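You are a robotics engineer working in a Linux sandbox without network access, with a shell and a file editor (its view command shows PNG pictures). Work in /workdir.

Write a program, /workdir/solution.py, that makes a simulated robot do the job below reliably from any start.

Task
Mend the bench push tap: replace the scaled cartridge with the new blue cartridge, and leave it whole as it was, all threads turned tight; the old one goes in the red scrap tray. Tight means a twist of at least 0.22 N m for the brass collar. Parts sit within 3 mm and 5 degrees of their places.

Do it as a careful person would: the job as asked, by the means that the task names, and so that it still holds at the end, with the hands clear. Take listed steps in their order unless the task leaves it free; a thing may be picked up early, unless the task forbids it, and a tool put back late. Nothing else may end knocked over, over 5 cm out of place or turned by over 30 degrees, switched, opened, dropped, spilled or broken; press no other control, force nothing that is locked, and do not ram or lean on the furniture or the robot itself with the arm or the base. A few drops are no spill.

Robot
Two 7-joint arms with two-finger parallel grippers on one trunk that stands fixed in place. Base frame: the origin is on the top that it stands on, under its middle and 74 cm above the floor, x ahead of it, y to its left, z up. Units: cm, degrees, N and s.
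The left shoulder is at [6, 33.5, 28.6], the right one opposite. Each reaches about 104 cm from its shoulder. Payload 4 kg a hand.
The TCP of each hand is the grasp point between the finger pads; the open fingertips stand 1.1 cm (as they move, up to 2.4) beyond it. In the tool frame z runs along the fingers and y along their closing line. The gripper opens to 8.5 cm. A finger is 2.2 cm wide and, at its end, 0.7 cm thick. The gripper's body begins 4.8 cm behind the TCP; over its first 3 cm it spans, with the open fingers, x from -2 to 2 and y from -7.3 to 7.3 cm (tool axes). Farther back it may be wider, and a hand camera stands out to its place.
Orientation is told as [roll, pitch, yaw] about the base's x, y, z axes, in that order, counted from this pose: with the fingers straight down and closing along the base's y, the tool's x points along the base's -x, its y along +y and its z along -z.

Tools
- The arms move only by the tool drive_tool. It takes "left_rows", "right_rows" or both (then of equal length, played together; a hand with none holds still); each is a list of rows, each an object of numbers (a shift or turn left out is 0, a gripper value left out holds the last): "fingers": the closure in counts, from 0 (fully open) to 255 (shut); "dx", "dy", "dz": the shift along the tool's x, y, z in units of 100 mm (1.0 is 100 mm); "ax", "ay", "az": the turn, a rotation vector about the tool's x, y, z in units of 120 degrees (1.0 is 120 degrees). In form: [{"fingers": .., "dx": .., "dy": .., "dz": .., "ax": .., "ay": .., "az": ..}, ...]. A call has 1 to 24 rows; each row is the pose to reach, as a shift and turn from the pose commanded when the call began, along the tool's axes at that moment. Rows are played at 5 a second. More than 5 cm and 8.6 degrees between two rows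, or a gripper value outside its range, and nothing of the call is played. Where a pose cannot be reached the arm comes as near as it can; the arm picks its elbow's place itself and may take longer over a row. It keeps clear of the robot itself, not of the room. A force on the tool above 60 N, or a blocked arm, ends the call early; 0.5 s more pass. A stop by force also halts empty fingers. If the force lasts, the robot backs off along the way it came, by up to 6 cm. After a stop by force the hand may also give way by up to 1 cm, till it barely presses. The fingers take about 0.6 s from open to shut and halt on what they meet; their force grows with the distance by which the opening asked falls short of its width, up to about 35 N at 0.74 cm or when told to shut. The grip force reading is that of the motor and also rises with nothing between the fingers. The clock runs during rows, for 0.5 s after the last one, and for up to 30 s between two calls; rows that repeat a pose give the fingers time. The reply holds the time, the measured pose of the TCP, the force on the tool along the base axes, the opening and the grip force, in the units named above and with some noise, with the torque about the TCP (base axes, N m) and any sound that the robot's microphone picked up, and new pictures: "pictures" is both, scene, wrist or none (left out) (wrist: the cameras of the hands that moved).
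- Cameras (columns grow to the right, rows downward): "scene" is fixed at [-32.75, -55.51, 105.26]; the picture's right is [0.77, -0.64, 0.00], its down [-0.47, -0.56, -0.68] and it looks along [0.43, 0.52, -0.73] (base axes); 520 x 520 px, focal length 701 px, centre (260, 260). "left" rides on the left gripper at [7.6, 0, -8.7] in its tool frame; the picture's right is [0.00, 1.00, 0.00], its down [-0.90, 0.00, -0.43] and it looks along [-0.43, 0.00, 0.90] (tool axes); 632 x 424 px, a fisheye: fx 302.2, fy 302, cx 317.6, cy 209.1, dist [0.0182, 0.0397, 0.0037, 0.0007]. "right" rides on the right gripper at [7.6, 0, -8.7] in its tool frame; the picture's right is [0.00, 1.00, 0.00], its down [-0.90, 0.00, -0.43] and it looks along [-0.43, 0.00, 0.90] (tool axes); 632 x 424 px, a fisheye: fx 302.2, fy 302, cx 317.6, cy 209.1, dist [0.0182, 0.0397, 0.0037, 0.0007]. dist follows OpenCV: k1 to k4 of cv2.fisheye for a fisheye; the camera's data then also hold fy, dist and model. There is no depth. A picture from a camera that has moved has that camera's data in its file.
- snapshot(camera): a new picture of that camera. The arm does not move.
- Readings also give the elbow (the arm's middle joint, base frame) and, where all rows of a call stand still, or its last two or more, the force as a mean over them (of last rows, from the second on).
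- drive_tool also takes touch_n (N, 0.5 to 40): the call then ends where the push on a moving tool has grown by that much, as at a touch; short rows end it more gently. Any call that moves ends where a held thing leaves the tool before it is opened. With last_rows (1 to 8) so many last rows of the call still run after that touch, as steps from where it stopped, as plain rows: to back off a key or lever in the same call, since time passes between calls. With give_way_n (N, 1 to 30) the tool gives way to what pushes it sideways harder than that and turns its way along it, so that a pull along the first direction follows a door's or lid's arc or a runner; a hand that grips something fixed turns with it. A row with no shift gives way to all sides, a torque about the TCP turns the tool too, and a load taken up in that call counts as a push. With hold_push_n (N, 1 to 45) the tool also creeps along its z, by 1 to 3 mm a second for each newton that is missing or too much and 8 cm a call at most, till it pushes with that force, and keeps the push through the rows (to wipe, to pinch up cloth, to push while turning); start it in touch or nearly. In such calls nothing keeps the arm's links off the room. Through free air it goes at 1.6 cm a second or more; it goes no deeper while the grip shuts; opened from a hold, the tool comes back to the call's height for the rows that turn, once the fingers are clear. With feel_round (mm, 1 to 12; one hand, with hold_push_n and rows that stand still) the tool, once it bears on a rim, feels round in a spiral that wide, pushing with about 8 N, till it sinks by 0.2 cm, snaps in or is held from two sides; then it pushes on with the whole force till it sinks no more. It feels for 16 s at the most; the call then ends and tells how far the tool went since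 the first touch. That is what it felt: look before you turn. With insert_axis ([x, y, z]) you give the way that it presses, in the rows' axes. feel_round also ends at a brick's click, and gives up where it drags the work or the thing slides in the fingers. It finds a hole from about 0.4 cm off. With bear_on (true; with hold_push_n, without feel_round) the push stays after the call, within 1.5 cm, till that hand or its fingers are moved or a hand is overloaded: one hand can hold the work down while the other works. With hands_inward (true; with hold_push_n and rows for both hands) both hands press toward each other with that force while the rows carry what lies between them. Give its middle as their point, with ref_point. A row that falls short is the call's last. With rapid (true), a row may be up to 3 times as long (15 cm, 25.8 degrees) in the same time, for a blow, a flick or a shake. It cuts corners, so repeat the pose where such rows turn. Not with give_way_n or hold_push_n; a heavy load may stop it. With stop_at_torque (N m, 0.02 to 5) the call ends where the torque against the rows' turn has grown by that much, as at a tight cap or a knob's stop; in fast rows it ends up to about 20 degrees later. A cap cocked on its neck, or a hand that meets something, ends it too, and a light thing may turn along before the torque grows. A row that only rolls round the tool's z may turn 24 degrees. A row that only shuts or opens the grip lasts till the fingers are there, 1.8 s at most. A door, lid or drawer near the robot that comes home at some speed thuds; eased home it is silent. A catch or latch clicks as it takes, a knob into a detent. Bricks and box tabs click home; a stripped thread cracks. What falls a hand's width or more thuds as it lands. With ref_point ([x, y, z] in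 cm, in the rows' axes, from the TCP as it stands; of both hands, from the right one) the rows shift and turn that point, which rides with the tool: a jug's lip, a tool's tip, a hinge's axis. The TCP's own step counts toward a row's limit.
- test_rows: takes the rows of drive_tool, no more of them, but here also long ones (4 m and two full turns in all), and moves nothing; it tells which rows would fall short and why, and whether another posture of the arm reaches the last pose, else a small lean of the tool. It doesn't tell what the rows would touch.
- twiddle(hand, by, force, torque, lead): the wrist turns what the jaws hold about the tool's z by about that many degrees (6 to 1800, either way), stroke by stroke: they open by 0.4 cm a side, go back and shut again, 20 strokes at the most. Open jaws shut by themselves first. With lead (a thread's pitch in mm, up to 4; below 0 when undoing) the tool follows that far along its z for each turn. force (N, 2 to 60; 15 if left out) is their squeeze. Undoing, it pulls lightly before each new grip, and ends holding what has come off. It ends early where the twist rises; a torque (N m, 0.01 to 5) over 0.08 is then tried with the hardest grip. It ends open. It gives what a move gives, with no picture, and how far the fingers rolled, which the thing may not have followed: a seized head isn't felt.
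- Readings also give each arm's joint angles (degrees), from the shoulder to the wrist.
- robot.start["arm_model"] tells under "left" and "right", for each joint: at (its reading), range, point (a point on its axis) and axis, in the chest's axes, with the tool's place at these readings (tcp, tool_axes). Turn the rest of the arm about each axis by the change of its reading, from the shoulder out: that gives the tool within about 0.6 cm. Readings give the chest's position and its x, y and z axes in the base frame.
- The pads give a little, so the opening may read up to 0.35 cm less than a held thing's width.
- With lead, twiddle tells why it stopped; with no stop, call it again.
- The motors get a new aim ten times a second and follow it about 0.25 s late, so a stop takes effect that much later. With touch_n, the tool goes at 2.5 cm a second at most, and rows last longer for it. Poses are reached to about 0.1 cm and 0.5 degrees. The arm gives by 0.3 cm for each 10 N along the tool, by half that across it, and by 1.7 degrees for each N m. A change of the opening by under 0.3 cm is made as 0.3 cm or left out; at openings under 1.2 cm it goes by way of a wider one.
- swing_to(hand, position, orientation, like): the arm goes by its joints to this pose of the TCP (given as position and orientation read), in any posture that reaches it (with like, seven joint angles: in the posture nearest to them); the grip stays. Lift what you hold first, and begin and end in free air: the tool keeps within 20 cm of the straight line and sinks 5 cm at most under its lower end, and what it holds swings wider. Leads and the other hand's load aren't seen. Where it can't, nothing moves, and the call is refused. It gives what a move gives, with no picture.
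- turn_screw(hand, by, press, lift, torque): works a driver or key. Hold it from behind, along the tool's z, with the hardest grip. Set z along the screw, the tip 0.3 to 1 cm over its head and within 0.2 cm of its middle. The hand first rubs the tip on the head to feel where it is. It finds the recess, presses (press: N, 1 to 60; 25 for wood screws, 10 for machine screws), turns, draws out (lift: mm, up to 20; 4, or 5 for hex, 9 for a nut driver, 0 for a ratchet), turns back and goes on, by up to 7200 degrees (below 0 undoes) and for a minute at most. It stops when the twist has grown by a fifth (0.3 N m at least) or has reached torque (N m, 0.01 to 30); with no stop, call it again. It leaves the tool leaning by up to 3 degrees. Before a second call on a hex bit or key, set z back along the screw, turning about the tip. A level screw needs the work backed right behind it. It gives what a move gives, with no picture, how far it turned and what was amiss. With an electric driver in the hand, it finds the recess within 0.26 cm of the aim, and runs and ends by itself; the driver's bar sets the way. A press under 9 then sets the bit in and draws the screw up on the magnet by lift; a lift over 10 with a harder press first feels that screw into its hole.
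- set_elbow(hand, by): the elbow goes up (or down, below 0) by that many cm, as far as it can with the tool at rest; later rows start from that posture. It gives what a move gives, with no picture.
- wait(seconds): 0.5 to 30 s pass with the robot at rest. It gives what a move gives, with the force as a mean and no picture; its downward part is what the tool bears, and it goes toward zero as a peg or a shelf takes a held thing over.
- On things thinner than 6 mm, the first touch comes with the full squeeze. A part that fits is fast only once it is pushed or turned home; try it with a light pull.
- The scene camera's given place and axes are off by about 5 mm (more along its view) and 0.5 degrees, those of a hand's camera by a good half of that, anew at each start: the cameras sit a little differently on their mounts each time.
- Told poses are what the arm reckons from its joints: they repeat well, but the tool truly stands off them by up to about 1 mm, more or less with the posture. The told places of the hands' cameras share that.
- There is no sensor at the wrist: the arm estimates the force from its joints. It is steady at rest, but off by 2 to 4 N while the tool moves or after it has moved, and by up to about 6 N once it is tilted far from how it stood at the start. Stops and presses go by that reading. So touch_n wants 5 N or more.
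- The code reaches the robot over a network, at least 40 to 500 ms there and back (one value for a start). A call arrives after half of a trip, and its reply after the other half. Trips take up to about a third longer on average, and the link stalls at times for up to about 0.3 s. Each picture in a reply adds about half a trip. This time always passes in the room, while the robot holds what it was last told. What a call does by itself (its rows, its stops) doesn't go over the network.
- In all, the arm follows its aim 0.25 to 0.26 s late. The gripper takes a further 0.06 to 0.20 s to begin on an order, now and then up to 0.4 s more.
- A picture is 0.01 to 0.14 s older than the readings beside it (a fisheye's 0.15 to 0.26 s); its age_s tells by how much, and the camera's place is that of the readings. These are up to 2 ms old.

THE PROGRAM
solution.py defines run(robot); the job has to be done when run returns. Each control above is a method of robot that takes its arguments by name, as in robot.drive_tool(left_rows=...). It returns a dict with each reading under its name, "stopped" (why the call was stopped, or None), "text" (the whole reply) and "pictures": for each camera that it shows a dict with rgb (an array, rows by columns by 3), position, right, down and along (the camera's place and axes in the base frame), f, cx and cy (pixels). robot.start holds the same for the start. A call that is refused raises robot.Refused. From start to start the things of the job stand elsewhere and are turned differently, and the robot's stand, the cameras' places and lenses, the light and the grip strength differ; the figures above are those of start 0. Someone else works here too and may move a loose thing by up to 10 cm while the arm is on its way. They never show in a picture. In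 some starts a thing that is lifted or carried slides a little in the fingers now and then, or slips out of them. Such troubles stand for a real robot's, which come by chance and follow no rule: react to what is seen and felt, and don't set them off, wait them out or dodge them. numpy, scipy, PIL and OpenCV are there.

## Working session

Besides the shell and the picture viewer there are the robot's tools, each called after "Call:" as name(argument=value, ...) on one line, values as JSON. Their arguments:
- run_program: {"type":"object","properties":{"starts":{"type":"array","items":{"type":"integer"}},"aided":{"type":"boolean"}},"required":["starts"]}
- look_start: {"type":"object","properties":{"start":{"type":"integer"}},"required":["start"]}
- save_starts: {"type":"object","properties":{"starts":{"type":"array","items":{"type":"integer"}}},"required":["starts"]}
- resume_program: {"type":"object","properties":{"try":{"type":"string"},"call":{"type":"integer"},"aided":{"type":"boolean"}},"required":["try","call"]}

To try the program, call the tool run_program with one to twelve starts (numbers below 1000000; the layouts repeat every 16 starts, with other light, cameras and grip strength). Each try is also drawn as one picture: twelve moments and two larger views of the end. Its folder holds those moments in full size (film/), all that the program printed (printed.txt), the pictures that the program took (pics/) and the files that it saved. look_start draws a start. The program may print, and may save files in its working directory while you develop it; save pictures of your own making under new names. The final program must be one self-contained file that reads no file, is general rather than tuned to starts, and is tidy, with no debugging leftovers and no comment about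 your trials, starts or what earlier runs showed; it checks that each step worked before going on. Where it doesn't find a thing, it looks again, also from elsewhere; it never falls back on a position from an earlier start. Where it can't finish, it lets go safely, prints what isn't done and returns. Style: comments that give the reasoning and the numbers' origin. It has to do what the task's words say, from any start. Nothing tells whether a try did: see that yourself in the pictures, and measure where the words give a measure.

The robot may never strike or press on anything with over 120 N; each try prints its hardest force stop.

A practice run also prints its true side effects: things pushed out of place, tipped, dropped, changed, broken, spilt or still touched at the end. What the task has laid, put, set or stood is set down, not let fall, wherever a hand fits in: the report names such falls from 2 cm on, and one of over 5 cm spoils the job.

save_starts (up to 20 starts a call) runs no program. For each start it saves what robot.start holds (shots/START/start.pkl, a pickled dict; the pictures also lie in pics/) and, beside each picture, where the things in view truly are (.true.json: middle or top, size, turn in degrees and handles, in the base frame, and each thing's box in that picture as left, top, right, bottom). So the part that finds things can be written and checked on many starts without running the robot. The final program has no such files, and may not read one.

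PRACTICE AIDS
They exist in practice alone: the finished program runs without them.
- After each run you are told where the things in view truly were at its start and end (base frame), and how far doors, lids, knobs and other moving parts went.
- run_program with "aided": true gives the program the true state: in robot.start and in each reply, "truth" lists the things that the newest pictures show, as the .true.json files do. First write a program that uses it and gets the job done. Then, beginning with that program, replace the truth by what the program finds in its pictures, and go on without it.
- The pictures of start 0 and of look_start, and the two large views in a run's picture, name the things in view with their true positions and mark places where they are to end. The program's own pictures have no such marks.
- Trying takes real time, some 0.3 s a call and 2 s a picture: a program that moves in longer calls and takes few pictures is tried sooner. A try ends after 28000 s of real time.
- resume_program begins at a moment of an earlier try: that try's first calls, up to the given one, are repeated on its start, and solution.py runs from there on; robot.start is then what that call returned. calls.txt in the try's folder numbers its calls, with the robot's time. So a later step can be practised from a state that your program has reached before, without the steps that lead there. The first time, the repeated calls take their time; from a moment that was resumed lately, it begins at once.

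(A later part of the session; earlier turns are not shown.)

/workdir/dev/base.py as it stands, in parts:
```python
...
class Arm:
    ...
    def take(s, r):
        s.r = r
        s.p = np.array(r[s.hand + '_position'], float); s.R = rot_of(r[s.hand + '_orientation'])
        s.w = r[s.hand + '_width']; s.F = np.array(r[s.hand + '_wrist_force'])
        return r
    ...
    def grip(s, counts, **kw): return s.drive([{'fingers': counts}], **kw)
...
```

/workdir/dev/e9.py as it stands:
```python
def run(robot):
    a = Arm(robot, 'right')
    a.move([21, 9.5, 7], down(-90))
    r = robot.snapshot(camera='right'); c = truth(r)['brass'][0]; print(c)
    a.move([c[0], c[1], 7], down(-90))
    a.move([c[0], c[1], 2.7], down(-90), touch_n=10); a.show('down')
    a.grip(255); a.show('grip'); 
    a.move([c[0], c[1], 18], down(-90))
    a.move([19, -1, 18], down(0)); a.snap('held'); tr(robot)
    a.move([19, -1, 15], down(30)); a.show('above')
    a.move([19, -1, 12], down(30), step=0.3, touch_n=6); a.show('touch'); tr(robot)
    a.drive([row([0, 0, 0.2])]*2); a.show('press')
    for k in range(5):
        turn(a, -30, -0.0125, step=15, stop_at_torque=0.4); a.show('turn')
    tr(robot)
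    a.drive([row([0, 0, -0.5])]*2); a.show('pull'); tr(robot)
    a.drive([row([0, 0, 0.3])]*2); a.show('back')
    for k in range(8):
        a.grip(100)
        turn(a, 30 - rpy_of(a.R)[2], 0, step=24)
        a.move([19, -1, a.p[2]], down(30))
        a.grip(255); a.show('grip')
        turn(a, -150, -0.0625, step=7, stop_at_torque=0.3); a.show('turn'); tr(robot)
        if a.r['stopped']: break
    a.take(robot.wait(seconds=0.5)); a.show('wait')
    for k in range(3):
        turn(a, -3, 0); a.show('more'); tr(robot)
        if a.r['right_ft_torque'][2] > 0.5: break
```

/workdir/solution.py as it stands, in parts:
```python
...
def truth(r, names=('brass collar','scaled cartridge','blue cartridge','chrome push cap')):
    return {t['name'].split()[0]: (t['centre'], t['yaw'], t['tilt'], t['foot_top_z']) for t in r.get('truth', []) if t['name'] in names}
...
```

```bash
cd /workdir; python3 - <<'EOF'
from PIL import Image
L=[('shots/10/pics/000_scene.png',(260,0,400,180)),('shots/9/pics/000_scene.png',(0,40,140,220)),('shots/14/pics/000_scene.png',(200,0,340,160)),('shots/5/pics/000_scene.png',(90,0,330,420)),('runs/010_start0/film/07_232s.png',(190,40,350,240))]
M=Image.new('RGB',(2200,520));x=0
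for f,c in L:
    im=Image.open(f).crop(c); s=520/im.height; im=im.resize((int(im.width*s),int(im.height*s)),Image.BICUBIC); M.paste(im,(x,0)); x+=im.width
M.crop((0,0,x,520)).save('pics/m.png')
EOF
```

```text
(no output)
```

View /workdir/pics/m.png

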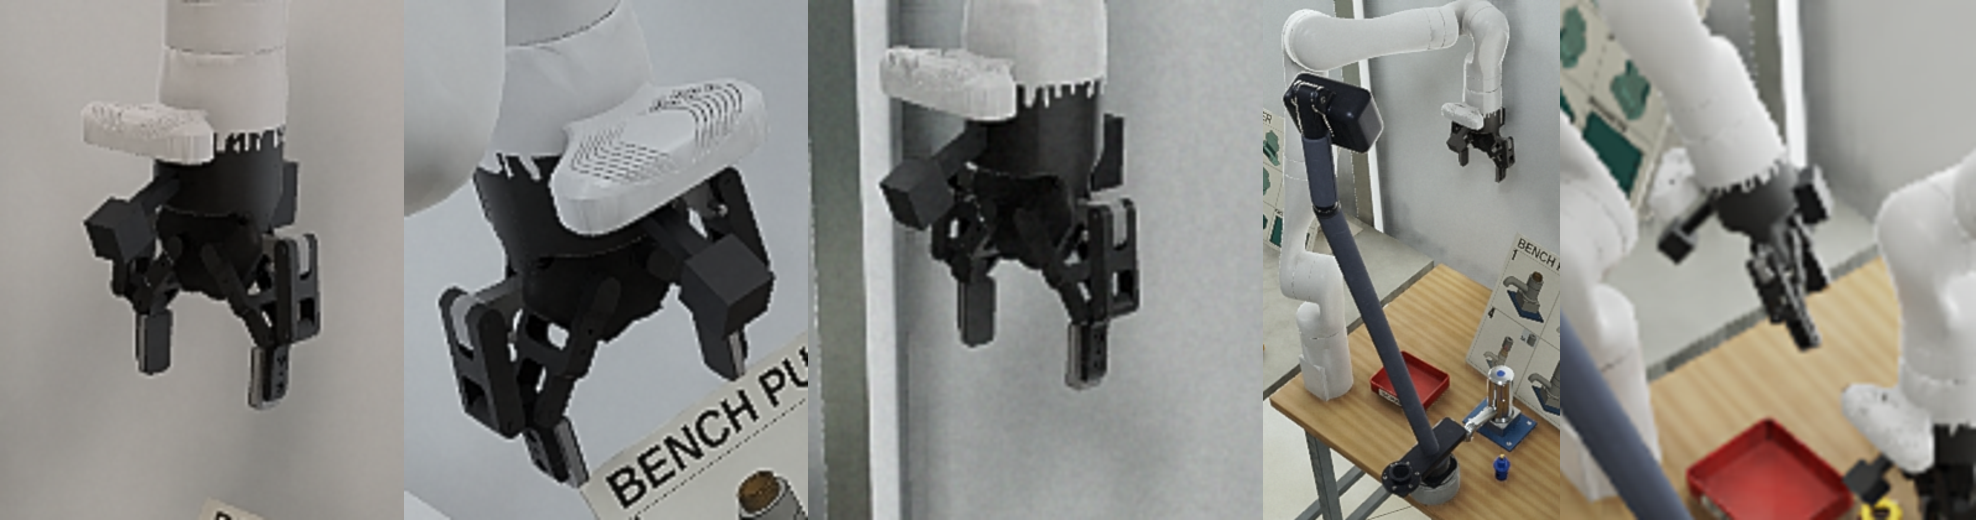

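```bash
cd /workdir; cat > dev/cam.py <<'EOF'
import numpy as np, cv2, pickle, json
from PIL import Image
def load_png(f):
    d=json.load(open(f[:-4]+'.json')); d={k:(np.array(v) if isinstance(v,list) else v) for k,v in d.items()}
    d['rgb']=np.array(Image.open(f).convert('RGB')); return d
def proj(p,X):
    X=np.atleast_2d(X)-p['position']; c=np.stack([X@p['right'],X@p['down'],X@p['along']],-1)
    if 'dist' not in p: return c[:,:2]/c[:,2:]*p['f']+[p['cx'],p['cy']]
    r=np.hypot(c[:,0],c[:,1])+1e-12; t=np.arctan2(r,c[:,2]); k=p['dist']
    td=t*(1+k[0]*t**2+k[1]*t**4+k[2]*t**6+k[3]*t**8)
    return np.stack([p['f']*td*c[:,0]/r+p['cx'],p['fy']*td*c[:,1]/r+p['cy']],-1)
def draw(p,lines,s=2,crop=None):
    im=cv2.resize(p['rgb'],None,fx=s,fy=s,interpolation=cv2.INTER_CUBIC)
    for L in lines:
        L=np.array(L,float); P=np.concatenate([np.linspace(a,b,8) for a,b in zip(L[:-1],L[1:])])
        u=(proj(p,P)+0.5)*s-0.5
        cv2.polylines(im,[np.round(u*16).astype(np.int32)],False,(0,255,0),1,cv2.LINE_AA,4)
    if crop: im=im[crop[1]*s:crop[3]*s,crop[0]*s:crop[2]*s]
    return im
def circ(x,y,z,r): return [(x+r*np.cos(t),y+r*np.sin(t),z) for t in np.linspace(0,2*np.pi,33)]
def rect(x0,x1,y0,y1,z): return [(x0,y0,z),(x1,y0,z),(x1,y1,z),(x0,y1,z),(x0,y0,z)]
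def hstack(ims,out='pics/m.png'):
    H=max(i.shape[0] for i in ims); Image.fromarray(np.hstack([np.pad(i,((0,H-i.shape[0]),(0,0),(0,0))) for i in ims])).save(out)
EOF
cat > dev/t1.py <<'EOF'
import sys; sys.path.insert(0,'dev')
from cam import *
def leaf(c,yaw,top=14.0):
    a=np.radians(yaw+90); n=np.array([np.cos(a),np.sin(a),0]); t=np.array([-np.sin(a),np.cos(a),0]); b=np.array([c[0],c[1],0])-9.65*n
    return [b-21*t,b+21*t,b+21*t+top*n+[0,0,26.5],b-21*t+top*n+[0,0,26.5],b-21*t]
ims=[]
for s,cr in ((6,(0,40,420,460)),(15,(60,100,480,520))):
    p=pickle.load(open(f'shots/{s}/start.pkl','rb'))['pictures']['scene']
    T={t['name']:t for t in json.load(open(f'shots/{s}/pics/000_scene.true.json'))['things']}
    L=[circ(0,0,0,4.6),circ(0,0,5,4.6),rect(-10,4.5,-2.8,2.8,14),[(0,0,0),(0,0,60)],rect(14.5,23.5,-7,5,0.4),rect(16,22,-4,2,3),[(19,-1,6.5),(9,-1,8.5),(8,-1,6)],circ(19,-1,14.6,2.0),circ(6,-33.5,0,4.6),circ(6,33.5,0,4.6),
       leaf(T['push tap leaflet']['centre'],T['push tap leaflet']['yaw'])]
    ims.append(draw(p,L,2,cr))
hstack(ims)
EOF
python3 dev/t1.py
```

```text
(no output)
```

View /workdir/pics/m.png

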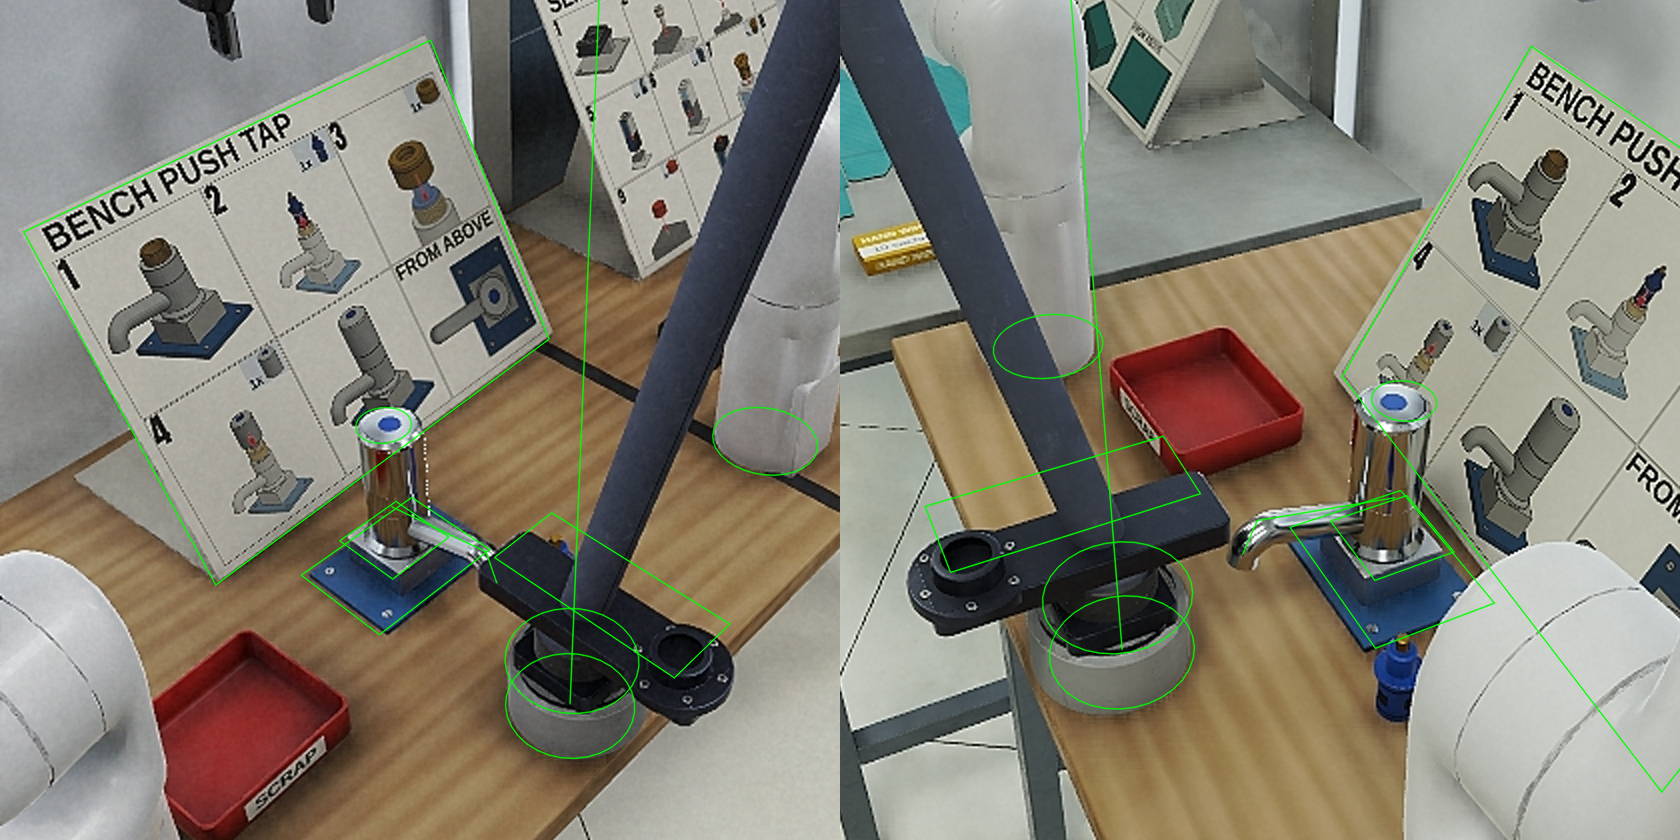

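```bash
cd /workdir; cat >> dev/cam.py <<'EOF'
def ray(p,u):
    u=np.atleast_2d(np.array(u,float)); x=(u[:,0]-p['cx'])/p['f']; y=(u[:,1]-p['cy'])/p.get('fy',p['f'])
    if 'dist' in p:
        td=np.hypot(x,y)+1e-12; t=td.copy(); k=p['dist']
        for _ in range(8): t=td/(1+k[0]*t**2+k[1]*t**4+k[2]*t**6+k[3]*t**8)
        c=np.stack([np.sin(t)*x/td,np.sin(t)*y/td,np.cos(t)],-1)
    else:
        c=np.stack([x,y,np.ones_like(x)],-1); c/=np.linalg.norm(c,axis=1,keepdims=True)
    return c@np.array([p['right'],p['down'],p['along']])
def tri(obs):
    A=np.zeros((3,3));b=np.zeros(3)
    for p,u in obs:
        d=ray(p,u)[0]; M=np.eye(3)-np.outer(d,d); A+=M; b+=M@p['position']
    return np.linalg.solve(A,b)
EOF
python3 - <<'EOF'
import sys; sys.path.insert(0,'dev')
from cam import *
np.set_printoptions(precision=2,suppress=True)
a=pickle.load(open('shots/6/start.pkl','rb'))['pictures']['scene'];b=pickle.load(open('shots/15/start.pkl','rb'))['pictures']['scene']
A=lambda x,y:(x/2,y/2+40); B=lambda x,y:((x-840)/2+60,y/2+100)
print(tri([(a,A(480,568)),(b,B(1197,472))]),tri([(a,A(525,533)),(b,B(1229,513))]))
for p,us in ((a,[A(585,595),A(825,15)]),(b,[B(1090,510),B(865,40),B(1240,560),B(1275,522),B(1355,520)])):
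    for u in us:
        d=ray(p,u)[0]; y0=0 if u[0]<250 or p is a else -1; print(p['position']+d*(y0-p['position'][1])/d[1])
EOF
```

```text
[ 6.44  2.08 10.94] [ 6.48 -2.32 11.12]
[-0.94  0.   12.09]
[-11.35   0.    53.26]
[-1.22  0.   12.54]
[-9.13  0.   42.76]
[ 7.89 -1.    5.48]
[10.3  -1.    7.77]
[16.13 -1.    5.57]
```

```bash
mkdir -p /workdir/src; cd /workdir; cat > src/10_head.py <<'EOF'
"""Mend the bench push tap: cap off, collar off, cartridges swapped, collar tight, cap on.

Lengths are in cm, angles in degrees, and places in the base frame unless a name says otherwise.
"""
from dataclasses import dataclass

import cv2
import numpy as np
from scipy.optimize import least_squares
from scipy.spatial.transform import Rotation

UP = np.array([0.0, 0.0, 1.0])


class GiveUp(Exception):
    """A step could not be done; the message says which."""


class Lost(Exception):
    """The part in the fingers is gone, or hangs in a way that is of no use."""


@dataclass(frozen=True)
class Part:
    """A round part of the tap, measured upward from its foot."""
    name: str
    height: float
    radius: float       # its widest
    grip_width: float   # what the fingers read when they hold it
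    grip_z: float       # the TCP's height over its foot when they do
    opening: float      # the opening to come down with
    seat_z: float       # its foot's height when it is home in the tap


# The shut fingertips stand 2.1 to 2.4 beyond the TCP. grip_z puts the whole pads on the cap, the
# tips 0.3 over the collar's foot (the wider tap body is right below it) and 0.2 over the
# cartridge's flange (only its neck stands out of the tap).
CAP = Part("chrome cap", 5.1, 2.4, 4.79, 3.6, 6.8, 9.5)
COLLAR = Part("brass collar", 2.1, 2.05, 4.02, 2.55, 6.0, 9.6)
OLD = Part("scaled cartridge", 6.3, 1.55, 1.81, 6.3, 3.8, 7.4)
NEW = Part("blue cartridge", 6.3, 1.55, 1.81, 6.3, 3.8, 7.4)

PITCH = 0.15        # of the collar's right-hand thread
THREAD_TURNS = 3.0  # from where it takes to its seat


def unit(v):
    return v / np.linalg.norm(v, axis=-1, keepdims=True)


def level(degrees):
    """The level unit vector with this bearing."""
    return np.array([np.cos(np.radians(degrees)), np.sin(np.radians(degrees)), 0.0])


def angle_between(a, b):
    return float(np.degrees(np.arccos(np.clip(unit(a) @ unit(b), -1, 1))))


def wrap(degrees):
    return (degrees + 180.0) % 360.0 - 180.0
EOF
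cat > src/20_arm.py <<'EOF'


# ------------------------------------------------------------------------------------ the arms

FINGERS_DOWN = np.diag([-1.0, 1.0, -1.0])   # the tool's axes at roll = pitch = yaw = 0
WIDEST = 8.5


@dataclass
class Pose:
    """A pose of the TCP. Its yaw is not wrapped, so it also tells how far the wrist is wound."""
    at: np.ndarray
    angles: np.ndarray

    def __post_init__(self):
        self.at = np.array(self.at, float)
        self.angles = np.array(self.angles, float)
        self.axes = Rotation.from_euler("xyz", self.angles, degrees=True).as_matrix() @ FINGERS_DOWN

    @property
    def yaw(self):
        return self.angles[2]

    def shifted(self, by):
        return Pose(self.at + by, self.angles)

    def at_height(self, z):
        return Pose([self.at[0], self.at[1], z], self.angles)

    def turned(self, by, rise=0.0):
        return Pose(self.at + rise * UP, self.angles + [0, 0, by])

    def toward(self, other, share):
        return Pose(self.at + share * (other.at - self.at),
                    self.angles + share * (other.angles - self.angles))


def between(a, b, step, turn_step):
    """Poses from a (left out) to b, at most these steps apart."""
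    count = max(np.linalg.norm(b.at - a.at) / step, np.linalg.norm(b.angles - a.angles) / turn_step, 1)
    count = int(np.ceil(count))
    return [a.toward(b, k / count) for k in range(1, count + 1)]


def counts_for(opening):
    """The closure for an opening; the linkage makes it a little wider than linear half way."""
    return float(np.interp(opening, [0, 2.0, 4.0, 4.85, 5.55, 6.55, WIDEST], [255, 180, 130, 110, 90, 60, 0]))


def tip_reach(opening):
    """How far the fingertips stand beyond the TCP: they swing on links 5.7 long, from 1.1 to 2.4."""
    return 1.1 + 0.92 * (np.sqrt(5.715 ** 2 - (opening / 2 - 0.49) ** 2) - 4.304)


class Arm:
    """One arm, moved to poses in the base frame."""

    def __init__(self, robot, side):
        self.robot, self.side = robot, side
        self.sign = 1.0 if side == "left" else -1.0
        model = robot.start["arm_model"][side]
        self.shoulder = np.array(model["point"][1]) + robot.start["chest position"]
        self.hand_length = np.linalg.norm(np.subtract(model["tcp"], model["point"][5]))
        self.aim = Pose(robot.start[side + "_position"], robot.start[side + "_orientation"])
        self.camera_shift, self.camera_turn = np.zeros(3), np.zeros(3)
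        self.held = None
        self.read(robot.start)

    def read(self, reply):
        self.reply = reply
        angles = np.array(reply[self.side + "_orientation"], float)
        angles[2] = self.aim.yaw + wrap(angles[2] - self.aim.yaw)
        self.pose = Pose(reply[self.side + "_position"], angles)
        self.width = reply[self.side + "_width"]
        self.force = np.array(reply[self.side + "_wrist_force"])
        self.twist = reply[self.side + "_ft_torque"][2]

    def rows(self, poses):
        rows = []
        for pose in poses:
            shift = self.aim.axes.T @ (pose.at - self.aim.at) / 10
            turn = Rotation.from_matrix(self.aim.axes.T @ pose.axes).as_rotvec(degrees=True) / 120
            rows.append(dict(zip(("dx", "dy", "dz", "ax", "ay", "az"), map(float, (*shift, *turn)))))
        return rows

    def play(self, poses, **options):
        """Drive through closely spaced poses. Returns why it stopped early, or None."""
        while poses:
            # Rows count from the aim at the call's start: keep each call under half a turn.
            count = 1
            while count < min(len(poses), 24) and abs(poses[count].yaw - self.aim.yaw) < 170:
                count += 1
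            reply = self.robot.drive_tool(**{self.side + "_rows": self.rows(poses[:count])}, **options)
            self.aim, poses = poses[count - 1], poses[count:]
            self.read(reply)
            stopped = reply["stopped"] or ("out of reach" if "out of reach" in reply["text"] else None)
            if stopped or "hold_push_n" in options:
                self.aim = self.pose
            TRACE(self, "play", options)
            if self.held and self.width < self.held.grip_width - 0.5:
                raise Lost
            if stopped:
                return stopped
        return None

    def go(self, *waypoints, step=3.0, turn_step=8.0, **options):
        """Straight lines through the waypoints, resting at each so that no corner is cut."""
        poses, last = [], self.aim
        for point in waypoints:
            poses += between(last, point, step, turn_step) + [point]
            last = point
        return self.play(poses[:-1], **options)

    def feel(self, goal, newtons=8.0):
        """Creep to the goal. True if something was touched on the way."""
        return self.go(goal, step=0.5, touch_n=newtons) is not None

    def settle(self, goal):
        """Go to a near pose in free air, then make up for what the joints' friction leaves over."""
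        self.go(goal, step=1.0)
        for _ in range(2):
            if np.linalg.norm((self.pose.at - goal.at)[:2]) < 0.05 and np.abs(self.pose.angles - goal.angles).max() < 0.4:
                break
            self.aim = self.aim.toward(self.pose, 0.7)
            self.go(goal)

    def fingers(self, opening):
        """Set the opening; 0 is the hardest grip."""
        self.held = None
        self.read(self.robot.drive_tool(**{self.side + "_rows": [{"fingers": counts_for(opening)}]}))
        TRACE(self, "fingers", opening)

    def grasp(self, part):
        """Shut the fingers. True if they stopped at this part's width."""
        self.fingers(0)
        self.held = part if abs(self.width - part.grip_width) < 0.25 else None
        return self.held is not None

    def winding(self, pose):
        """The last joint's angle with the elbow upright: 180 where the camera faces the shoulder."""
        reach = pose.at - self.hand_length * pose.axes[:, 2] - self.shoulder
        return 180 + self.sign * (np.degrees(np.arctan2(reach[1], reach[0])) - pose.yaw)

    def reaches(self, pose):
        """The elbow folds to 145 degrees, which keeps the wrist 24.3 from the shoulder, and near
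        the last joint's end (175) the arm swings its elbow down among the things on the bench."""
        reach = pose.at - self.hand_length * pose.axes[:, 2] - self.shoulder
        return 25.3 < np.linalg.norm(reach) < 70 and abs(self.winding(pose)) < 150

    def yaw_for(self, at, winding):
        return self.sign * (self.winding(Pose(at, [0, 0, 0])) - winding)
EOF
cat > src/30_bench.py <<'EOF'


# ---------------------------------------------------------------------- the bench and free room

TRAY_SIZE = (13.0, 11.0, 3.2)
TRAY_FLOOR = 0.4
PLATE_SIZE = (9.0, 12.0, 0.5)   # the tap's blue plate; the spout runs along its short side
LEAFLET_RISE = (14.0, 26.5)     # how far its top edge is behind and above its bottom edge
LEAFLET_WIDTH = 42.0
WORK_AREA = ((2.0, 36.0), (-34.0, 34.0))    # x and y: the bench top between the two arms


@dataclass
class Place:
    """Where a part is: the middle of its foot and the direction from there to its top."""
    foot: np.ndarray
    axis: np.ndarray

    def in_tool(self, pose):
        return Place(pose.axes.T @ (self.foot - pose.at), pose.axes.T @ self.axis)

    def in_base(self, pose):
        return Place(pose.at + pose.axes @ self.foot, pose.axes @ self.axis)

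    def point(self, height):
        return self.foot + height * self.axis


def box(middle, axes, size):
    """A solid, as the function that gives the distance of points from it."""
    def distance(points):
        out = np.abs((points - middle) @ axes) - np.array(size) / 2
        return np.linalg.norm(np.maximum(out, 0), axis=-1) + np.minimum(out.max(-1), 0)
    return distance


def block(foot, bearing, size):
    axes = np.array([level(bearing), level(bearing + 90), UP]).T
    return box(foot + size[2] / 2 * UP, axes, size)


def rod(start, end, radius):
    start, end = np.array(start, float), np.array(end, float)
    axis, length = unit(end - start), np.linalg.norm(end - start)

    def distance(points):
        offset = points - (start + end) / 2
        along = offset @ axis
        out = np.stack([np.abs(along) - length / 2,
                        np.linalg.norm(offset - along[..., None] * axis, axis=-1) - radius], -1)
        return np.linalg.norm(np.maximum(out, 0), axis=-1) + np.minimum(out.max(-1), 0)
    return distance


# The robot's own fixed pieces: the trunk's foot, bar and mast, and the two arms' columns.
ROBOT_SOLIDS = [rod([0, 0, 0], [0, 0, 8.5], 4.9), block(np.array([-3.0, 0, 8.3]), 0, (19.0, 4.8, 2.8)),
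                rod([-0.8, 0, 11], [-13, 0, 60], 1.9),
                rod([6, 33.5, 0], [6, 33.5, 45], 5.5), rod([6, -33.5, 0], [6, -33.5, 45], 5.5)]


def hand_points(opening):
    """Points about 1 cm apart over the hand's outline, in the tool frame."""
    tip, half = tip_reach(opening), opening / 2
    # From the fingertip back: z, outer y, half thickness in x.
    outline = np.array([[-9.5, 7.0, 2.0], [-6.5, max(6.3, half + 3.1), 2.0], [tip - 5.0, half + 3.3, 2.0],
                        [tip - 3.8, half + 2.2, 1.6], [tip - 3.0, half + 1.4, 1.15], [tip, half + 0.8, 1.15]])
    points = []
    for z in np.linspace(-9.5, tip, 14):
        outer, thick = (np.interp(z, outline[:, 0], outline[:, k]) for k in (1, 2))
        inner = half if z > -4.8 else 0.0
        for y in np.linspace(inner, outer, 2 + int(outer - inner)):
            points += [(x, s * y, z) for x in (-thick, 0, thick) for s in (-1, 1)]
    for z in (-7.8, -9, -11, -14, -18, -23):
        points += [(4.0 if z > -14 else 4.7) * level(a) + z * UP for a in range(0, 360, 20)]
    # The hand camera, the box opposite to it, and the white module behind the camera.
    for xs, ys, zs in (((5, 7.5, 10), (-2, 0, 2), (-7, -9.5, -12)), ((-5, -8), (-2.5, 0, 2.5), (-8, -10.5, -13)),
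                       ((5, 8), (-5, -2.5, 0, 2.5, 5), (-13.5, -17))):
        points += [(x, y, z) for x in xs for y in ys for z in zs]
    return np.array(points)


def part_points(part, place):
    """Points over a part's outline."""
    side = unit(np.cross(place.axis, [0.1, 1, 0.2]))
    ring = [np.cos(a) * side + np.sin(a) * np.cross(place.axis, side) for a in np.arange(12) * np.pi / 6]
    return np.array([place.point(h) + part.radius * r for h in np.linspace(0, part.height, 4) for r in ring])


class Bench:
    """What is known of the things on the bench."""

    def __init__(self):
        self.tap = None         # the foot of its axis
        self.spout = None       # the spout's bearing
        self.tray = None        # the middle of its foot, and its long side's bearing
        self.leaflet = None     # the middle of its bottom edge, and the bearing it leans to
        self.places = {}        # of the parts that are not in a hand

    def seat(self, part):
        return Place(self.tap + part.seat_z * UP, UP)

    def solids(self, without=()):
        solids = list(ROBOT_SOLIDS)
        if self.tap is not None:
            out = level(self.spout)
            solids += [block(self.tap, self.spout, PLATE_SIZE), block(self.tap, self.spout, (6.0, 6.0, 3.0)),
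                       rod(self.tap + 2 * out + 5.5 * UP, self.tap + 9.5 * out + 8.0 * UP, 1.1),
                       rod(self.tap + 10.6 * out + 4.8 * UP, self.tap + 10.2 * out + 8.8 * UP, 1.6)]
            if "column" not in without:
                solids += [rod(self.tap, self.tap + 9.5 * UP, 2.4), rod(self.tap, self.tap + 11.0 * UP, 1.7)]
        if self.tray is not None:
            middle, bearing = self.tray
            for k in range(4):
                deep, wide = TRAY_SIZE[k % 2], TRAY_SIZE[1 - k % 2]
                solids.append(block(middle + (deep / 2 - 0.2) * level(bearing + 90 * k), bearing + 90 * k,
                                    (0.4, wide, TRAY_SIZE[2])))
        if self.leaflet is not None:
            edge, bearing = self.leaflet
            rise = LEAFLET_RISE[0] * level(bearing) + LEAFLET_RISE[1] * UP
            axes = np.array([unit(rise), level(bearing + 90), np.cross(level(bearing + 90), unit(rise))]).T
            solids.append(box(edge + rise / 2 + 5 * axes[:, 2], axes, (np.linalg.norm(rise), LEAFLET_WIDTH, 10)))
        return solids + [rod(place.foot, place.point(part.height), part.radius)
                         for part, place in self.places.items() if part not in without]


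def clearance(solids, points, poses):
    """The least distance to the solids of points that ride with the tool through these poses."""
    cloud = np.concatenate([pose.at + points @ pose.axes.T for pose in poses])
    return min(solid(cloud).min() for solid in solids)


def pose_for(grip, goal_foot, yaw):
    """The tool's pose that stands a held part (grip: its place in the tool frame) upright there."""
    axis = FINGERS_DOWN @ grip.axis
    angles = [np.degrees(np.arctan2(axis[1], axis[2])), -np.degrees(np.arcsin(axis[0])), yaw]
    return Pose(goal_foot - Pose(goal_foot, angles).axes @ grip.foot, angles)


def standard_grip(part, lean=0.0):
    """A part's place in the tool frame when it is taken with the tool leaning about its closing line.

    A leaning fingertip dips one corner, so the grip is that much higher."""
    axis = np.array([np.sin(np.radians(lean)), 0, -np.cos(np.radians(lean))])
    tip = tip_reach(part.grip_width)
    pinch = np.array([0, 0, tip - 1.0])
    height = part.grip_z - tip + 1.0 * np.cos(np.radians(lean)) + 1.1 * abs(np.sin(np.radians(lean)))
    return Place(pinch - height * axis, axis)
EOF
```

```text
(no output)
```

```bash
cd /workdir; python3 - <<'EOF'
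s=open('src/20_arm.py').read()
a=s.index('def counts_for'); b=s.index('def tip_reach')
s=s[:a]+s[b:]
s=s.replace('[{"fingers": counts_for(opening)}]','[{"fingers": 255 * (1 - opening / WIDEST)}]')
s=s.replace('''    def fingers(self, opening):''','''    def can_go(self, *waypoints):
        """Ask the robot whether these straight lines are in reach and clear of itself."""
        poses, last = [], self.aim
        for point in waypoints:
            poses += between(last, point, 40.0, 80.0)
            last = point
        return "every row is in reach" in self.robot.test_rows(**{self.side + "_rows": self.rows(poses)})["text"]

    def fingers(self, opening):''')
open('src/20_arm.py','w').write(s)
EOF
cat > dev/stub_eyes.py <<'EOF'


TRUE_NAME = {CAP: 'chrome push cap', COLLAR: 'brass collar', OLD: 'scaled cartridge', NEW: 'blue cartridge'}
class Eyes:
    def __init__(self, robot, bench):
        self.robot, self.bench, self.truth = robot, bench, {}
    def look(self, arm, tag=''):
        r = self.robot.snapshot(camera=arm.side)
        SAVE(arm, r, tag)
        self.truth = T = {t['name']: t for t in r['truth']}
        b = self.bench
        if b.tap is None and 'chrome push cap' in T:
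            b.tap = np.array(T['chrome push cap']['centre'][:2] + [0.0]); b.spout = 180.0
        if 'red scrap tray' in T: b.tray = (np.array(T['red scrap tray']['centre'][:2] + [0.0]), T['red scrap tray']['yaw'])
        if 'push tap leaflet' in T:
            t = T['push tap leaflet']; b.leaflet = (np.array(t['centre'][:2] + [0.0]) - 9.65 * level(t['yaw'] + 90), t['yaw'] + 90)
        for part in (CAP, COLLAR, NEW):
            if TRUE_NAME[part] in T and part is not arm.held and (part in b.places or part is NEW):
                b.places[part] = self.place(part)
    def place(self, part):
        t = self.truth.get(TRUE_NAME[part])
        if t is None: return None
        if t['tilt'] > 20: raise GiveUp('tilted ' + str(t))
        return Place(np.array(t['centre']) - part.height / 2 * UP, UP)
    def find(self, arm, part):
        self.look(arm, 'find ' + part.name)
        return self.place(part)
    def grip(self, arm):
        self.look(arm, 'held ' + arm.held.name)
        return self.place(arm.held).in_tool(arm.pose)
EOF
cat > dev/trace.py <<'EOF'


import pickle as _pickle
_SHOTS = [0]
def _truth(r):
    return {t['name'].split()[0]: (t['centre'], t['tilt'], t['yaw']) for t in r.get('truth', []) if t['name'] in ('brass collar', 'scaled cartridge', 'blue cartridge', 'chrome push cap')}
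def TRACE(arm, what, more=None):
    r, h = arm.reply, arm.side
    extra = [l[:150] for l in r['text'].split('\n') if not l.startswith(('left_', 'right_', 'chest', 'clock', 'truth', 'pictures', 'right joints', 'left joints', 'stopped'))]
    print(f"{r['clock']:6.1f} {h[0]} {what} {more or ''}", r[h + '_position'], np.round(arm.pose.angles, 1).tolist(), 'F', r[h + '_wrist_force'], 'Tz', arm.twist, 'w', arm.width, 'j7', r[h + '_joint angles'][6], 'ez', r[h + '_elbow'][2], (r['stopped'] or '')[:110], extra or '')
def SAVE(arm, r, tag):
    _SHOTS[0] += 1
    _pickle.dump(dict(pic=r['pictures'][arm.side], at=arm.pose.at, angles=arm.pose.angles, side=arm.side, width=arm.width, tag=tag, held=arm.held and arm.held.name, truth=r.get('truth'), cal=(arm.camera_shift, arm.camera_turn)), open(f'v{_SHOTS[0]:03d}.pkl', 'wb'))
    print(f'   shot {_SHOTS[0]} {tag}', _truth(r))
def NOTE(*a):
    print('   note', *[np.round(x, 2) if isinstance(x, (np.ndarray, float)) else x for x in a])
EOF
cat > src/50_job.py <<'EOF'


# ------------------------------------------------------------------------------------- the job

HOVER_TIPS = 8.0    # fingertips this high pass over any loose part, even one that has been moved
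STROKE = (-20.0, 130.0)     # the last joint's angles between which the collar is turned
SEAT_TWIST = 0.45   # twice the 0.22 N m asked, as the estimate wanders by 0.2; the pads slip at 0.7


class Job:
    def __init__(self, robot):
        self.robot = robot
        self.arms = [Arm(robot, "right"), Arm(robot, "left")]
        self.bench = Bench()
        self.eyes = Eyes(robot, self.bench)
        self.active = None
        self.calibrated = set()
        self.grip = None    # the held part's place in the tool frame

    # ---- getting about

    def rest_pose(self, arm):
        """High and off to the arm's own side, where the other arm never comes."""
        at = [32.0, arm.sign * 52.0, 45.0]
        return Pose(at, [0, 0, arm.yaw_for(at, 100)])

    def rest(self, arm):
        goal = self.rest_pose(arm)
        if np.linalg.norm(arm.aim.at - goal.at) > 1:
            arm.go(arm.aim.at_height(max(arm.aim.at[2], 32.0)), goal, step=4.0)

    def use(self, arm):
        """Give the bench to this arm."""
        if arm is not self.active:
            self.rest(next(other for other in self.arms if other is not arm))
            self.active = arm
        return arm

    def outline(self, arm):
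        points = hand_points(arm.width)
        return np.vstack([points, part_points(arm.held, self.grip)]) if arm.held else points

    def route(self, arm, goal):
        """Up, across and down, no higher than it takes to clear everything by 2 cm."""
        solids, points = self.bench.solids(), self.outline(arm)
        lowest = max(arm.aim.at[2], goal.at[2])
        for height in np.arange(lowest, max(lowest, 34.0) + 2.0, 2.0):
            start, end = arm.aim.at_height(height), goal.at_height(height)
            across = between(start, end, 1.5, 8.0)
            if all(arm.reaches(pose) for pose in across[2:]) and clearance(solids, points, across) > 2.0:
                break
        return start, end, goal

    def travel(self, arm, goal):
        if arm.go(*self.route(arm, goal)):
            raise GiveUp("the arm was stopped on its way")

    def over_tap(self, arm, height, winding=100.0):
        at = self.bench.tap + height * UP
        return Pose(at, [0, 0, arm.yaw_for(at, winding)])

    def options(self, part, foot, grips, arms, without):
        """Poses for taking or setting down a standing part, the best first: (cost, arm, pose, grip)."""
        solids, points = self.bench.solids(without), hand_points(part.opening)
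        found = []
        for arm in arms:
            for grip in grips:
                for winding in range(-135, 136, 15):
                    pose = pose_for(grip, foot, arm.yaw_for(foot, winding))
                    if not arm.reaches(pose):
                        continue
                    room = clearance(solids, points, [pose.shifted(h * UP) for h in (0, 2, 4, 7)])
                    cost = (0.05 * abs(pose.angles[1]) - min(room, 2.5) + 0.3 * (arm is not self.active)
                            + 0.002 * abs(winding - 60))
                    if room > 0.4:
                        found.append((cost, arm, pose, grip))
        return sorted(found, key=lambda option: option[0])

    def first_in_reach(self, options, rise):
        for _, arm, pose, grip in options[:25]:
            self.use(arm)
            if arm.can_go(*self.route(arm, pose.shifted(rise * UP)), pose):
                return arm, pose, grip
            NOTE("not in reach", arm.side, pose.at, pose.angles)
        raise GiveUp("no way to reach there")

    # ---- looking round

    def survey(self):
        for arm in reversed(self.arms):
            self.use(arm)
            at = [20.0, 0.0, 30.0]
            arm.go(arm.aim.at_height(max(arm.aim.at[2], 32.0)), Pose(at, [0, 0, arm.yaw_for(at, 115)]), step=4.0)
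            self.eyes.look(arm, "overview")
            if self.bench.tap is None:
                raise GiveUp("the tap was not found")
            top = CAP.seat_z + CAP.height
            for winding, dot in ((115, (6, 5, 5)), (115, (0, 0, 3)), (30, (6, -5, 5)), (30, (0, 0, 3)),
                                 (-55, (0, 0, 3)), (-55, (0, 0, 13))):
                pose = self.over_tap(arm, top, winding)
                arm.go(pose.shifted(-pose.axes @ dot))
                self.eyes.look(arm, "calibrate")
        for part in (CAP, COLLAR, OLD):
            self.bench.places[part] = self.bench.seat(part)

    def parking(self, part):
        """A free spot near the tap, and the arm that can stand a part on it with the tool upright."""
        solids = self.bench.solids()
        spots = np.array([(x, y, 0.0) for x in np.arange(9.0, 27.0) for y in np.arange(-25.0, 26.0)])
        room = np.min([solid(spots + h * UP) for solid in solids for h in (0.3, 3.0, 8.0)], axis=0)
        if self.bench.tray is not None:
            room = np.minimum(room, block(*self.bench.tray, TRAY_SIZE)(spots + UP))
        merit = np.minimum(room, 7.0) - 0.08 * np.linalg.norm(spots - self.bench.tap, axis=1)
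        for spot in spots[np.argsort(-merit)][:60:2]:
            options = self.options(part, spot, [standard_grip(part)], self.arms, (part,))
            if options and options[0][0] < -1.2:
                return options[0][1], spot
        raise GiveUp(f"no free spot for the {part.name}")

    # ---- taking and setting down

    def take_from_tap(self, arm, part, winding=100.0):
        self.use(arm)
        pose = self.over_tap(arm, part.seat_z + part.grip_z, winding)
        self.travel(arm, pose.at_height(18.5))
        arm.fingers(part.opening)
        self.eyes.look(arm, "before " + part.name)
        if arm.feel(pose) or not arm.grasp(part):
            raise GiveUp(f"the {part.name} could not be gripped")
        self.grip = standard_grip(part)

    def lift_off(self, arm, part):
        """Straight up until the part's foot is clear of all that is left on the tap."""
        del self.bench.places[part]
        self.eyes.grip(arm)
        top = max([11.0] + [p.seat_z + p.height for p in (COLLAR, OLD) if p in self.bench.places])
        arm.go(arm.aim.shifted(1.5 * UP), step=0.4)
        arm.go(arm.aim.at_height(top + 1.5 + part.grip_z), step=1.5)

    def take_from_bench(self, part):
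        for _ in range(5):
            place = self.bench.places[part]
            grips = [standard_grip(part, lean) for lean in (0, 10, -10, 20, -20, 30, -30)]
            options = self.options(part, place.foot, grips, self.arms, (part,))
            rise = HOVER_TIPS - (part.grip_z - tip_reach(part.grip_width))
            arm, pose, grip = self.first_in_reach(options, rise)
            NOTE("take", part.name, arm.side, pose.at, pose.angles, options[0][0])
            arm.fingers(part.opening)
            self.travel(arm, pose.shifted(rise * UP))
            seen = self.eyes.find(arm, part)
            if seen is None or np.linalg.norm(seen.foot - place.foot) > 1.0:
                continue
            pose = pose_for(grip, seen.foot, pose.yaw)
            arm.settle(pose.shifted(rise * UP))
            touched = arm.feel(pose)
            seen = self.eyes.find(arm, part)
            if not touched and np.linalg.norm(seen.in_tool(arm.pose).foot - grip.foot) < 0.5 and arm.grasp(part):
                del self.bench.places[part]
                self.grip = self.eyes.grip(arm)
                return arm
            arm.fingers(part.opening)
            arm.go(pose.shifted(rise * UP))
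        raise GiveUp(f"the {part.name} could not be picked up")

    def set_down(self, arm, part, foot):
        self.grip = self.eyes.grip(arm)
        _, pose, _ = self.first_in_reach(self.options(part, foot, [self.grip], [arm], (part,)), 8.0)
        self.travel(arm, pose.shifted(8.0 * UP))
        self.grip = self.eyes.grip(arm)
        pose = pose_for(self.grip, foot, pose.yaw)
        arm.go(pose.shifted(2.0 * UP))
        arm.feel(pose.shifted(-0.8 * UP), 6.0)
        self.grip = self.eyes.grip(arm)
        arm.fingers(part.opening)
        self.bench.places[part] = Place(foot, UP)
        arm.go(arm.aim.shifted(8.0 * UP))
        self.eyes.look(arm, "after set " + part.name)

    def lower_onto_tap(self, arm, part, entry, winding, newtons):
        """Line a held part up over the tap and lower it. Returns the height its foot came to."""
        yaw = self.over_tap(arm, 0, winding).yaw
        self.travel(arm, pose_for(self.grip, self.bench.tap + (entry + 2.0) * UP, yaw))
        self.grip = self.eyes.grip(arm)
        arm.settle(pose_for(self.grip, self.bench.tap + (entry + 0.7) * UP, yaw))
        self.eyes.grip(arm)
        arm.feel(pose_for(self.grip, self.bench.seat(part).foot - 0.6 * UP, yaw), newtons)
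        self.eyes.grip(arm)
        return self.grip.in_base(arm.pose).foot[2]

    def let_go_on_tap(self, arm, part):
        arm.fingers(part.opening)
        self.bench.places[part] = self.bench.seat(part)
        arm.go(arm.aim.at_height(18.5))
        self.eyes.look(arm, "after fit " + part.name)

    # ---- the steps

    def remove_cap(self):
        arm, spot = self.parking(CAP)
        self.take_from_tap(arm, CAP)
        self.lift_off(arm, CAP)
        self.set_down(arm, CAP, spot)

    def stroke_ends(self, arm):
        """The yaws between which the collar is turned, the lower first."""
        return sorted(self.over_tap(arm, 0, winding).yaw for winding in STROKE)

    def comes_free(self, arm):
        """Pull 0.5 cm, about 12 N on the arm's spring, and see whether the hand follows."""
        start, height = arm.aim, arm.pose.at[2]
        arm.go(start.shifted(0.5 * UP), start.shifted(0.5 * UP))
        if arm.pose.at[2] - height > 0.25:
            return True
        arm.go(start)
        return False

    def remove_collar(self):
        arm, spot = self.parking(COLLAR)
        low, high = self.stroke_ends(arm)
        self.take_from_tap(arm, COLLAR, STROKE[arm.side == "left"])
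        rise = PITCH * (high - low) / 360
        for stroke in range(12):
            start = arm.aim
            arm.go(start.turned(high - low, rise), turn_step=15.0)
            if self.comes_free(arm):
                break
            arm.fingers(COLLAR.grip_width + 1.2)
            arm.go(start.shifted(rise * UP), turn_step=22.0)
            if not arm.grasp(COLLAR):
                raise GiveUp("the collar could not be gripped again")
        else:
            raise GiveUp("the collar does not come off")
        self.lift_off(arm, COLLAR)
        self.set_down(arm, COLLAR, spot)

    def scrap_old(self):
        foot = self.bench.tray[0] + TRAY_FLOOR * UP
        arm = self.options(OLD, foot, [standard_grip(OLD)], self.arms, (OLD,))[0][1]
        self.take_from_tap(arm, OLD)
        self.lift_off(arm, OLD)
        self.set_down(arm, OLD, self.bench.tray[0] + TRAY_FLOOR * UP)

    def fit_new(self):
        arm = self.take_from_bench(NEW)
        height = self.lower_onto_tap(arm, NEW, 11.0, 100, 15.0)
        NOTE("new foot", height)
        self.let_go_on_tap(arm, NEW)

    def fit_collar(self):
        arm = self.take_from_bench(COLLAR)
        low, high = self.stroke_ends(arm)
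        height = self.lower_onto_tap(arm, COLLAR, 13.7, STROKE[arm.side == "right"], 6.0)
        NOTE("collar foot", height)
        drop = PITCH * (high - low) / 360
        arm.go(arm.aim.shifted(-0.2 * UP))
        arm.go(arm.aim.turned(low - high, -drop), turn_step=10.0, stop_at_torque=SEAT_TWIST)
        arm.go(arm.aim.shifted(0.2 * UP))
        if self.comes_free(arm):
            raise GiveUp("the thread did not take")
        turned, stops = high - low, 0
        for stroke in range(12):
            start = Pose(self.bench.tap + (COLLAR.seat_z + COLLAR.grip_z + PITCH * (THREAD_TURNS - turned / 360)) * UP, [0, 0, high])
            arm.fingers(COLLAR.grip_width + 1.2)
            arm.go(start, turn_step=22.0 if stroke else 8.0)
            if not arm.grasp(COLLAR):
                raise GiveUp("the collar could not be gripped again")
            near = turned + high - low > 360 * THREAD_TURNS - 60
            stopped = arm.go(start.turned(low - high, -drop), turn_step=5.0 if near else 15.0, stop_at_torque=SEAT_TWIST)
            turned += high - arm.pose.yaw
            NOTE("turned", turned)
            stops += bool(stopped)
            if stops == 2:
                break
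        self.let_go_on_tap(arm, COLLAR)

    def fit_cap(self):
        arm = self.take_from_bench(CAP)
        height = self.lower_onto_tap(arm, CAP, 13.7, 100, 25.0)
        NOTE("cap foot", height)
        self.let_go_on_tap(arm, CAP)


def run(robot):
    job = Job(robot)
    try:
        job.survey()
        job.remove_cap()
        job.remove_collar()
        job.scrap_old()
        job.fit_new()
        job.fit_collar()
        job.fit_cap()
    except (GiveUp, Lost) as why:
        print("Not done:", repr(why))
        job.eyes.look(job.active, "lost")
        job.active.go(job.active.aim.at_height(26))
        job.eyes.look(job.active, "lost")
    for arm in job.arms:
        job.rest(arm)
EOF
cat src/10_head.py dev/trace.py src/20_arm.py src/30_bench.py dev/stub_eyes.py src/50_job.py > solution.py; python3 -c "import solution"
```

```text
(no output)
```

Call:
run_program(starts=[2], aided=true)

```text
start 2: the program ran to its end; ended at 373 s after 239 calls; force stops 0; side effects: none; picture: runs/014_start2/film.png
truly, at the start (base frame, cm): blue cartridge middle [7.8, 3.8, 3.2], turned -44.0 degrees; chrome push cap middle [19.0, -1.0, 12.1], turned -90.0 degrees; scrap top [15.0, 19.0, 0.4], turned -87.0 degrees; push tap leaflet middle [36.0, -4.8, 13.3], turned -86.0 degrees
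truly, at the end (base frame, cm): chrome push cap middle [19.0, -1.0, 12.1], turned -90.0 degrees; scaled cartridge middle [14.8, 19.0, 3.6], turned -88.0 degrees; scrap top [15.0, 19.0, 0.4], turned -87.0 degrees; dispenser tank body middle [18.5, -51.0, 7.6], turned -90.0 degrees; dispenser leaflet middle [38.9, -66.0, 13.3], turned -90.0 degrees
.13] [0.0, 0.4, 45.6] F [0.5, 1.6, -1.5] Tz 0.17 w 6.88 j7 92.9 ez 58.49  
 350.7 l play  [18.99, -13.92, 10.12] [0.0, 0.2, 45.7] F [0.5, 0.6, -2.0] Tz 0.18 w 6.88 j7 92.7 ez 58.4  
 353.9 l play {'touch_n': 8.0} [19.08, -13.86, 3.62] [0.1, -0.3, 45.8] F [0.2, 0.6, 0.7] Tz 0.16 w 6.88 j7 96.1 ez 55.19  
   shot 48 find chrome cap {'blue': ([19.0, -1.0, 10.6], 0, -97.0), 'brass': ([19.0, -1.0, 10.6], 0, -55.0), 'chrome': ([19.0, -13.9, 2.6], 0, -56.0), 'scaled': ([14.8, 19.0, 3.6], 0, -88.0)}
 355.9 l fingers  [19.08, -13.85, 3.64] [0.1, -0.3, 45.9] F [0.2, 1.2, 0.4] Tz 0.05 w 4.68 j7 96.0 ez 55.31  
   shot 49 held chrome cap {'blue': ([19.0, -1.0, 10.6], 0, -97.0), 'brass': ([19.0, -1.0, 10.6], 0, -55.0), 'chrome': ([19.0, -14.0, 2.6], 0, -56.0), 'scaled': ([14.8, 19.0, 3.6], 0, -88.0)}
 359.5 l play  [19.21, -0.88, 19.3] [0.0, -0.7, 11.2] F [0.0, -1.0, 0.7] Tz 0.13 w 4.68 j7 119.1 ez 68.11  
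   shot 50 held chrome cap {'blue': ([19.0, -1.0, 10.6], 0, -97.0), 'brass': ([19.0, -1.0, 10.6], 0, -55.0), 'chrome': ([19.1, -0.9, 18.2], 0, -90.0), 'scaled': ([14.8, 19.0, 3.6], 0, -88.0)}
 360.6 l play  [19.16, -0.97, 18.08] [0.1, -0.7, 11.2] F [-0.3, 1.6, 0.0] Tz 0.18 w 4.68 j7 121.0 ez 67.7  
 361.5 l play  [19.08, -1.05, 18.1] [0.1, -0.7, 11.2] F [0.4, 0.9, 0.4] Tz 0.13 w 4.68 j7 120.8 ez 67.7  
 362.3 l play  [19.12, -0.94, 17.97] [0.1, -0.7, 11.2] F [-0.5, 0.8, 0.6] Tz 0.14 w 4.68 j7 121.1 ez 67.7  
   shot 51 held chrome cap {'blue': ([19.0, -1.0, 10.6], 0, -97.0), 'brass': ([19.0, -1.0, 10.6], 0, -55.0), 'chrome': ([19.0, -1.0, 16.9], 0, -90.0), 'scaled': ([14.8, 19.0, 3.6], 0, -88.0)}
 365.3 l play {'touch_n': 25.0} [19.13, -0.96, 13.16] [0.1, -0.4, 11.3] F [-2.7, 3.2, 14.1] Tz 0.17 w 4.68 j7 125.9 ez 66.21  ['heard: snap']
   shot 52 held chrome cap {'blue': ([19.0, -1.0, 10.6], 0, -97.0), 'brass': ([19.0, -1.0, 10.6], 0, -55.0), 'chrome': ([19.0, -1.0, 12.1], 0, -90.0), 'scaled': ([14.8, 19.0, 3.6], 0, -88.0)}
   note cap foot 9.51
 366.9 l fingers 6.8 [19.13, -0.96, 13.15] [0.1, -0.5, 11.3] F [-0.6, 0.7, -1.9] Tz 0.15 w 6.8 j7 125.7 ez 66.21  
 367.9 l play  [19.05, -0.95, 18.45] [-0.4, -0.7, 11.3] F [-1.0, 1.5, -3.5] Tz -0.05 w 6.8 j7 119.6 ez 67.98  
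   shot 53 after fit chrome cap {'blue': ([19.0, -1.0, 10.6], 0, -97.0), 'brass': ([19.0, -1.0, 10.6], 0, -55.0), 'chrome': ([19.0, -1.0, 12.1], 0, -90.0), 'scaled': ([14.8, 19.0, 3.6], 0, -88.0)}
 372.8 l play  [31.78, 52.16, 44.89] [0.1, 0.5, 115.2] F [0.5, -1.4, -1.6] Tz 0.03 w 6.8 j7 64.9 ez 65.49
```

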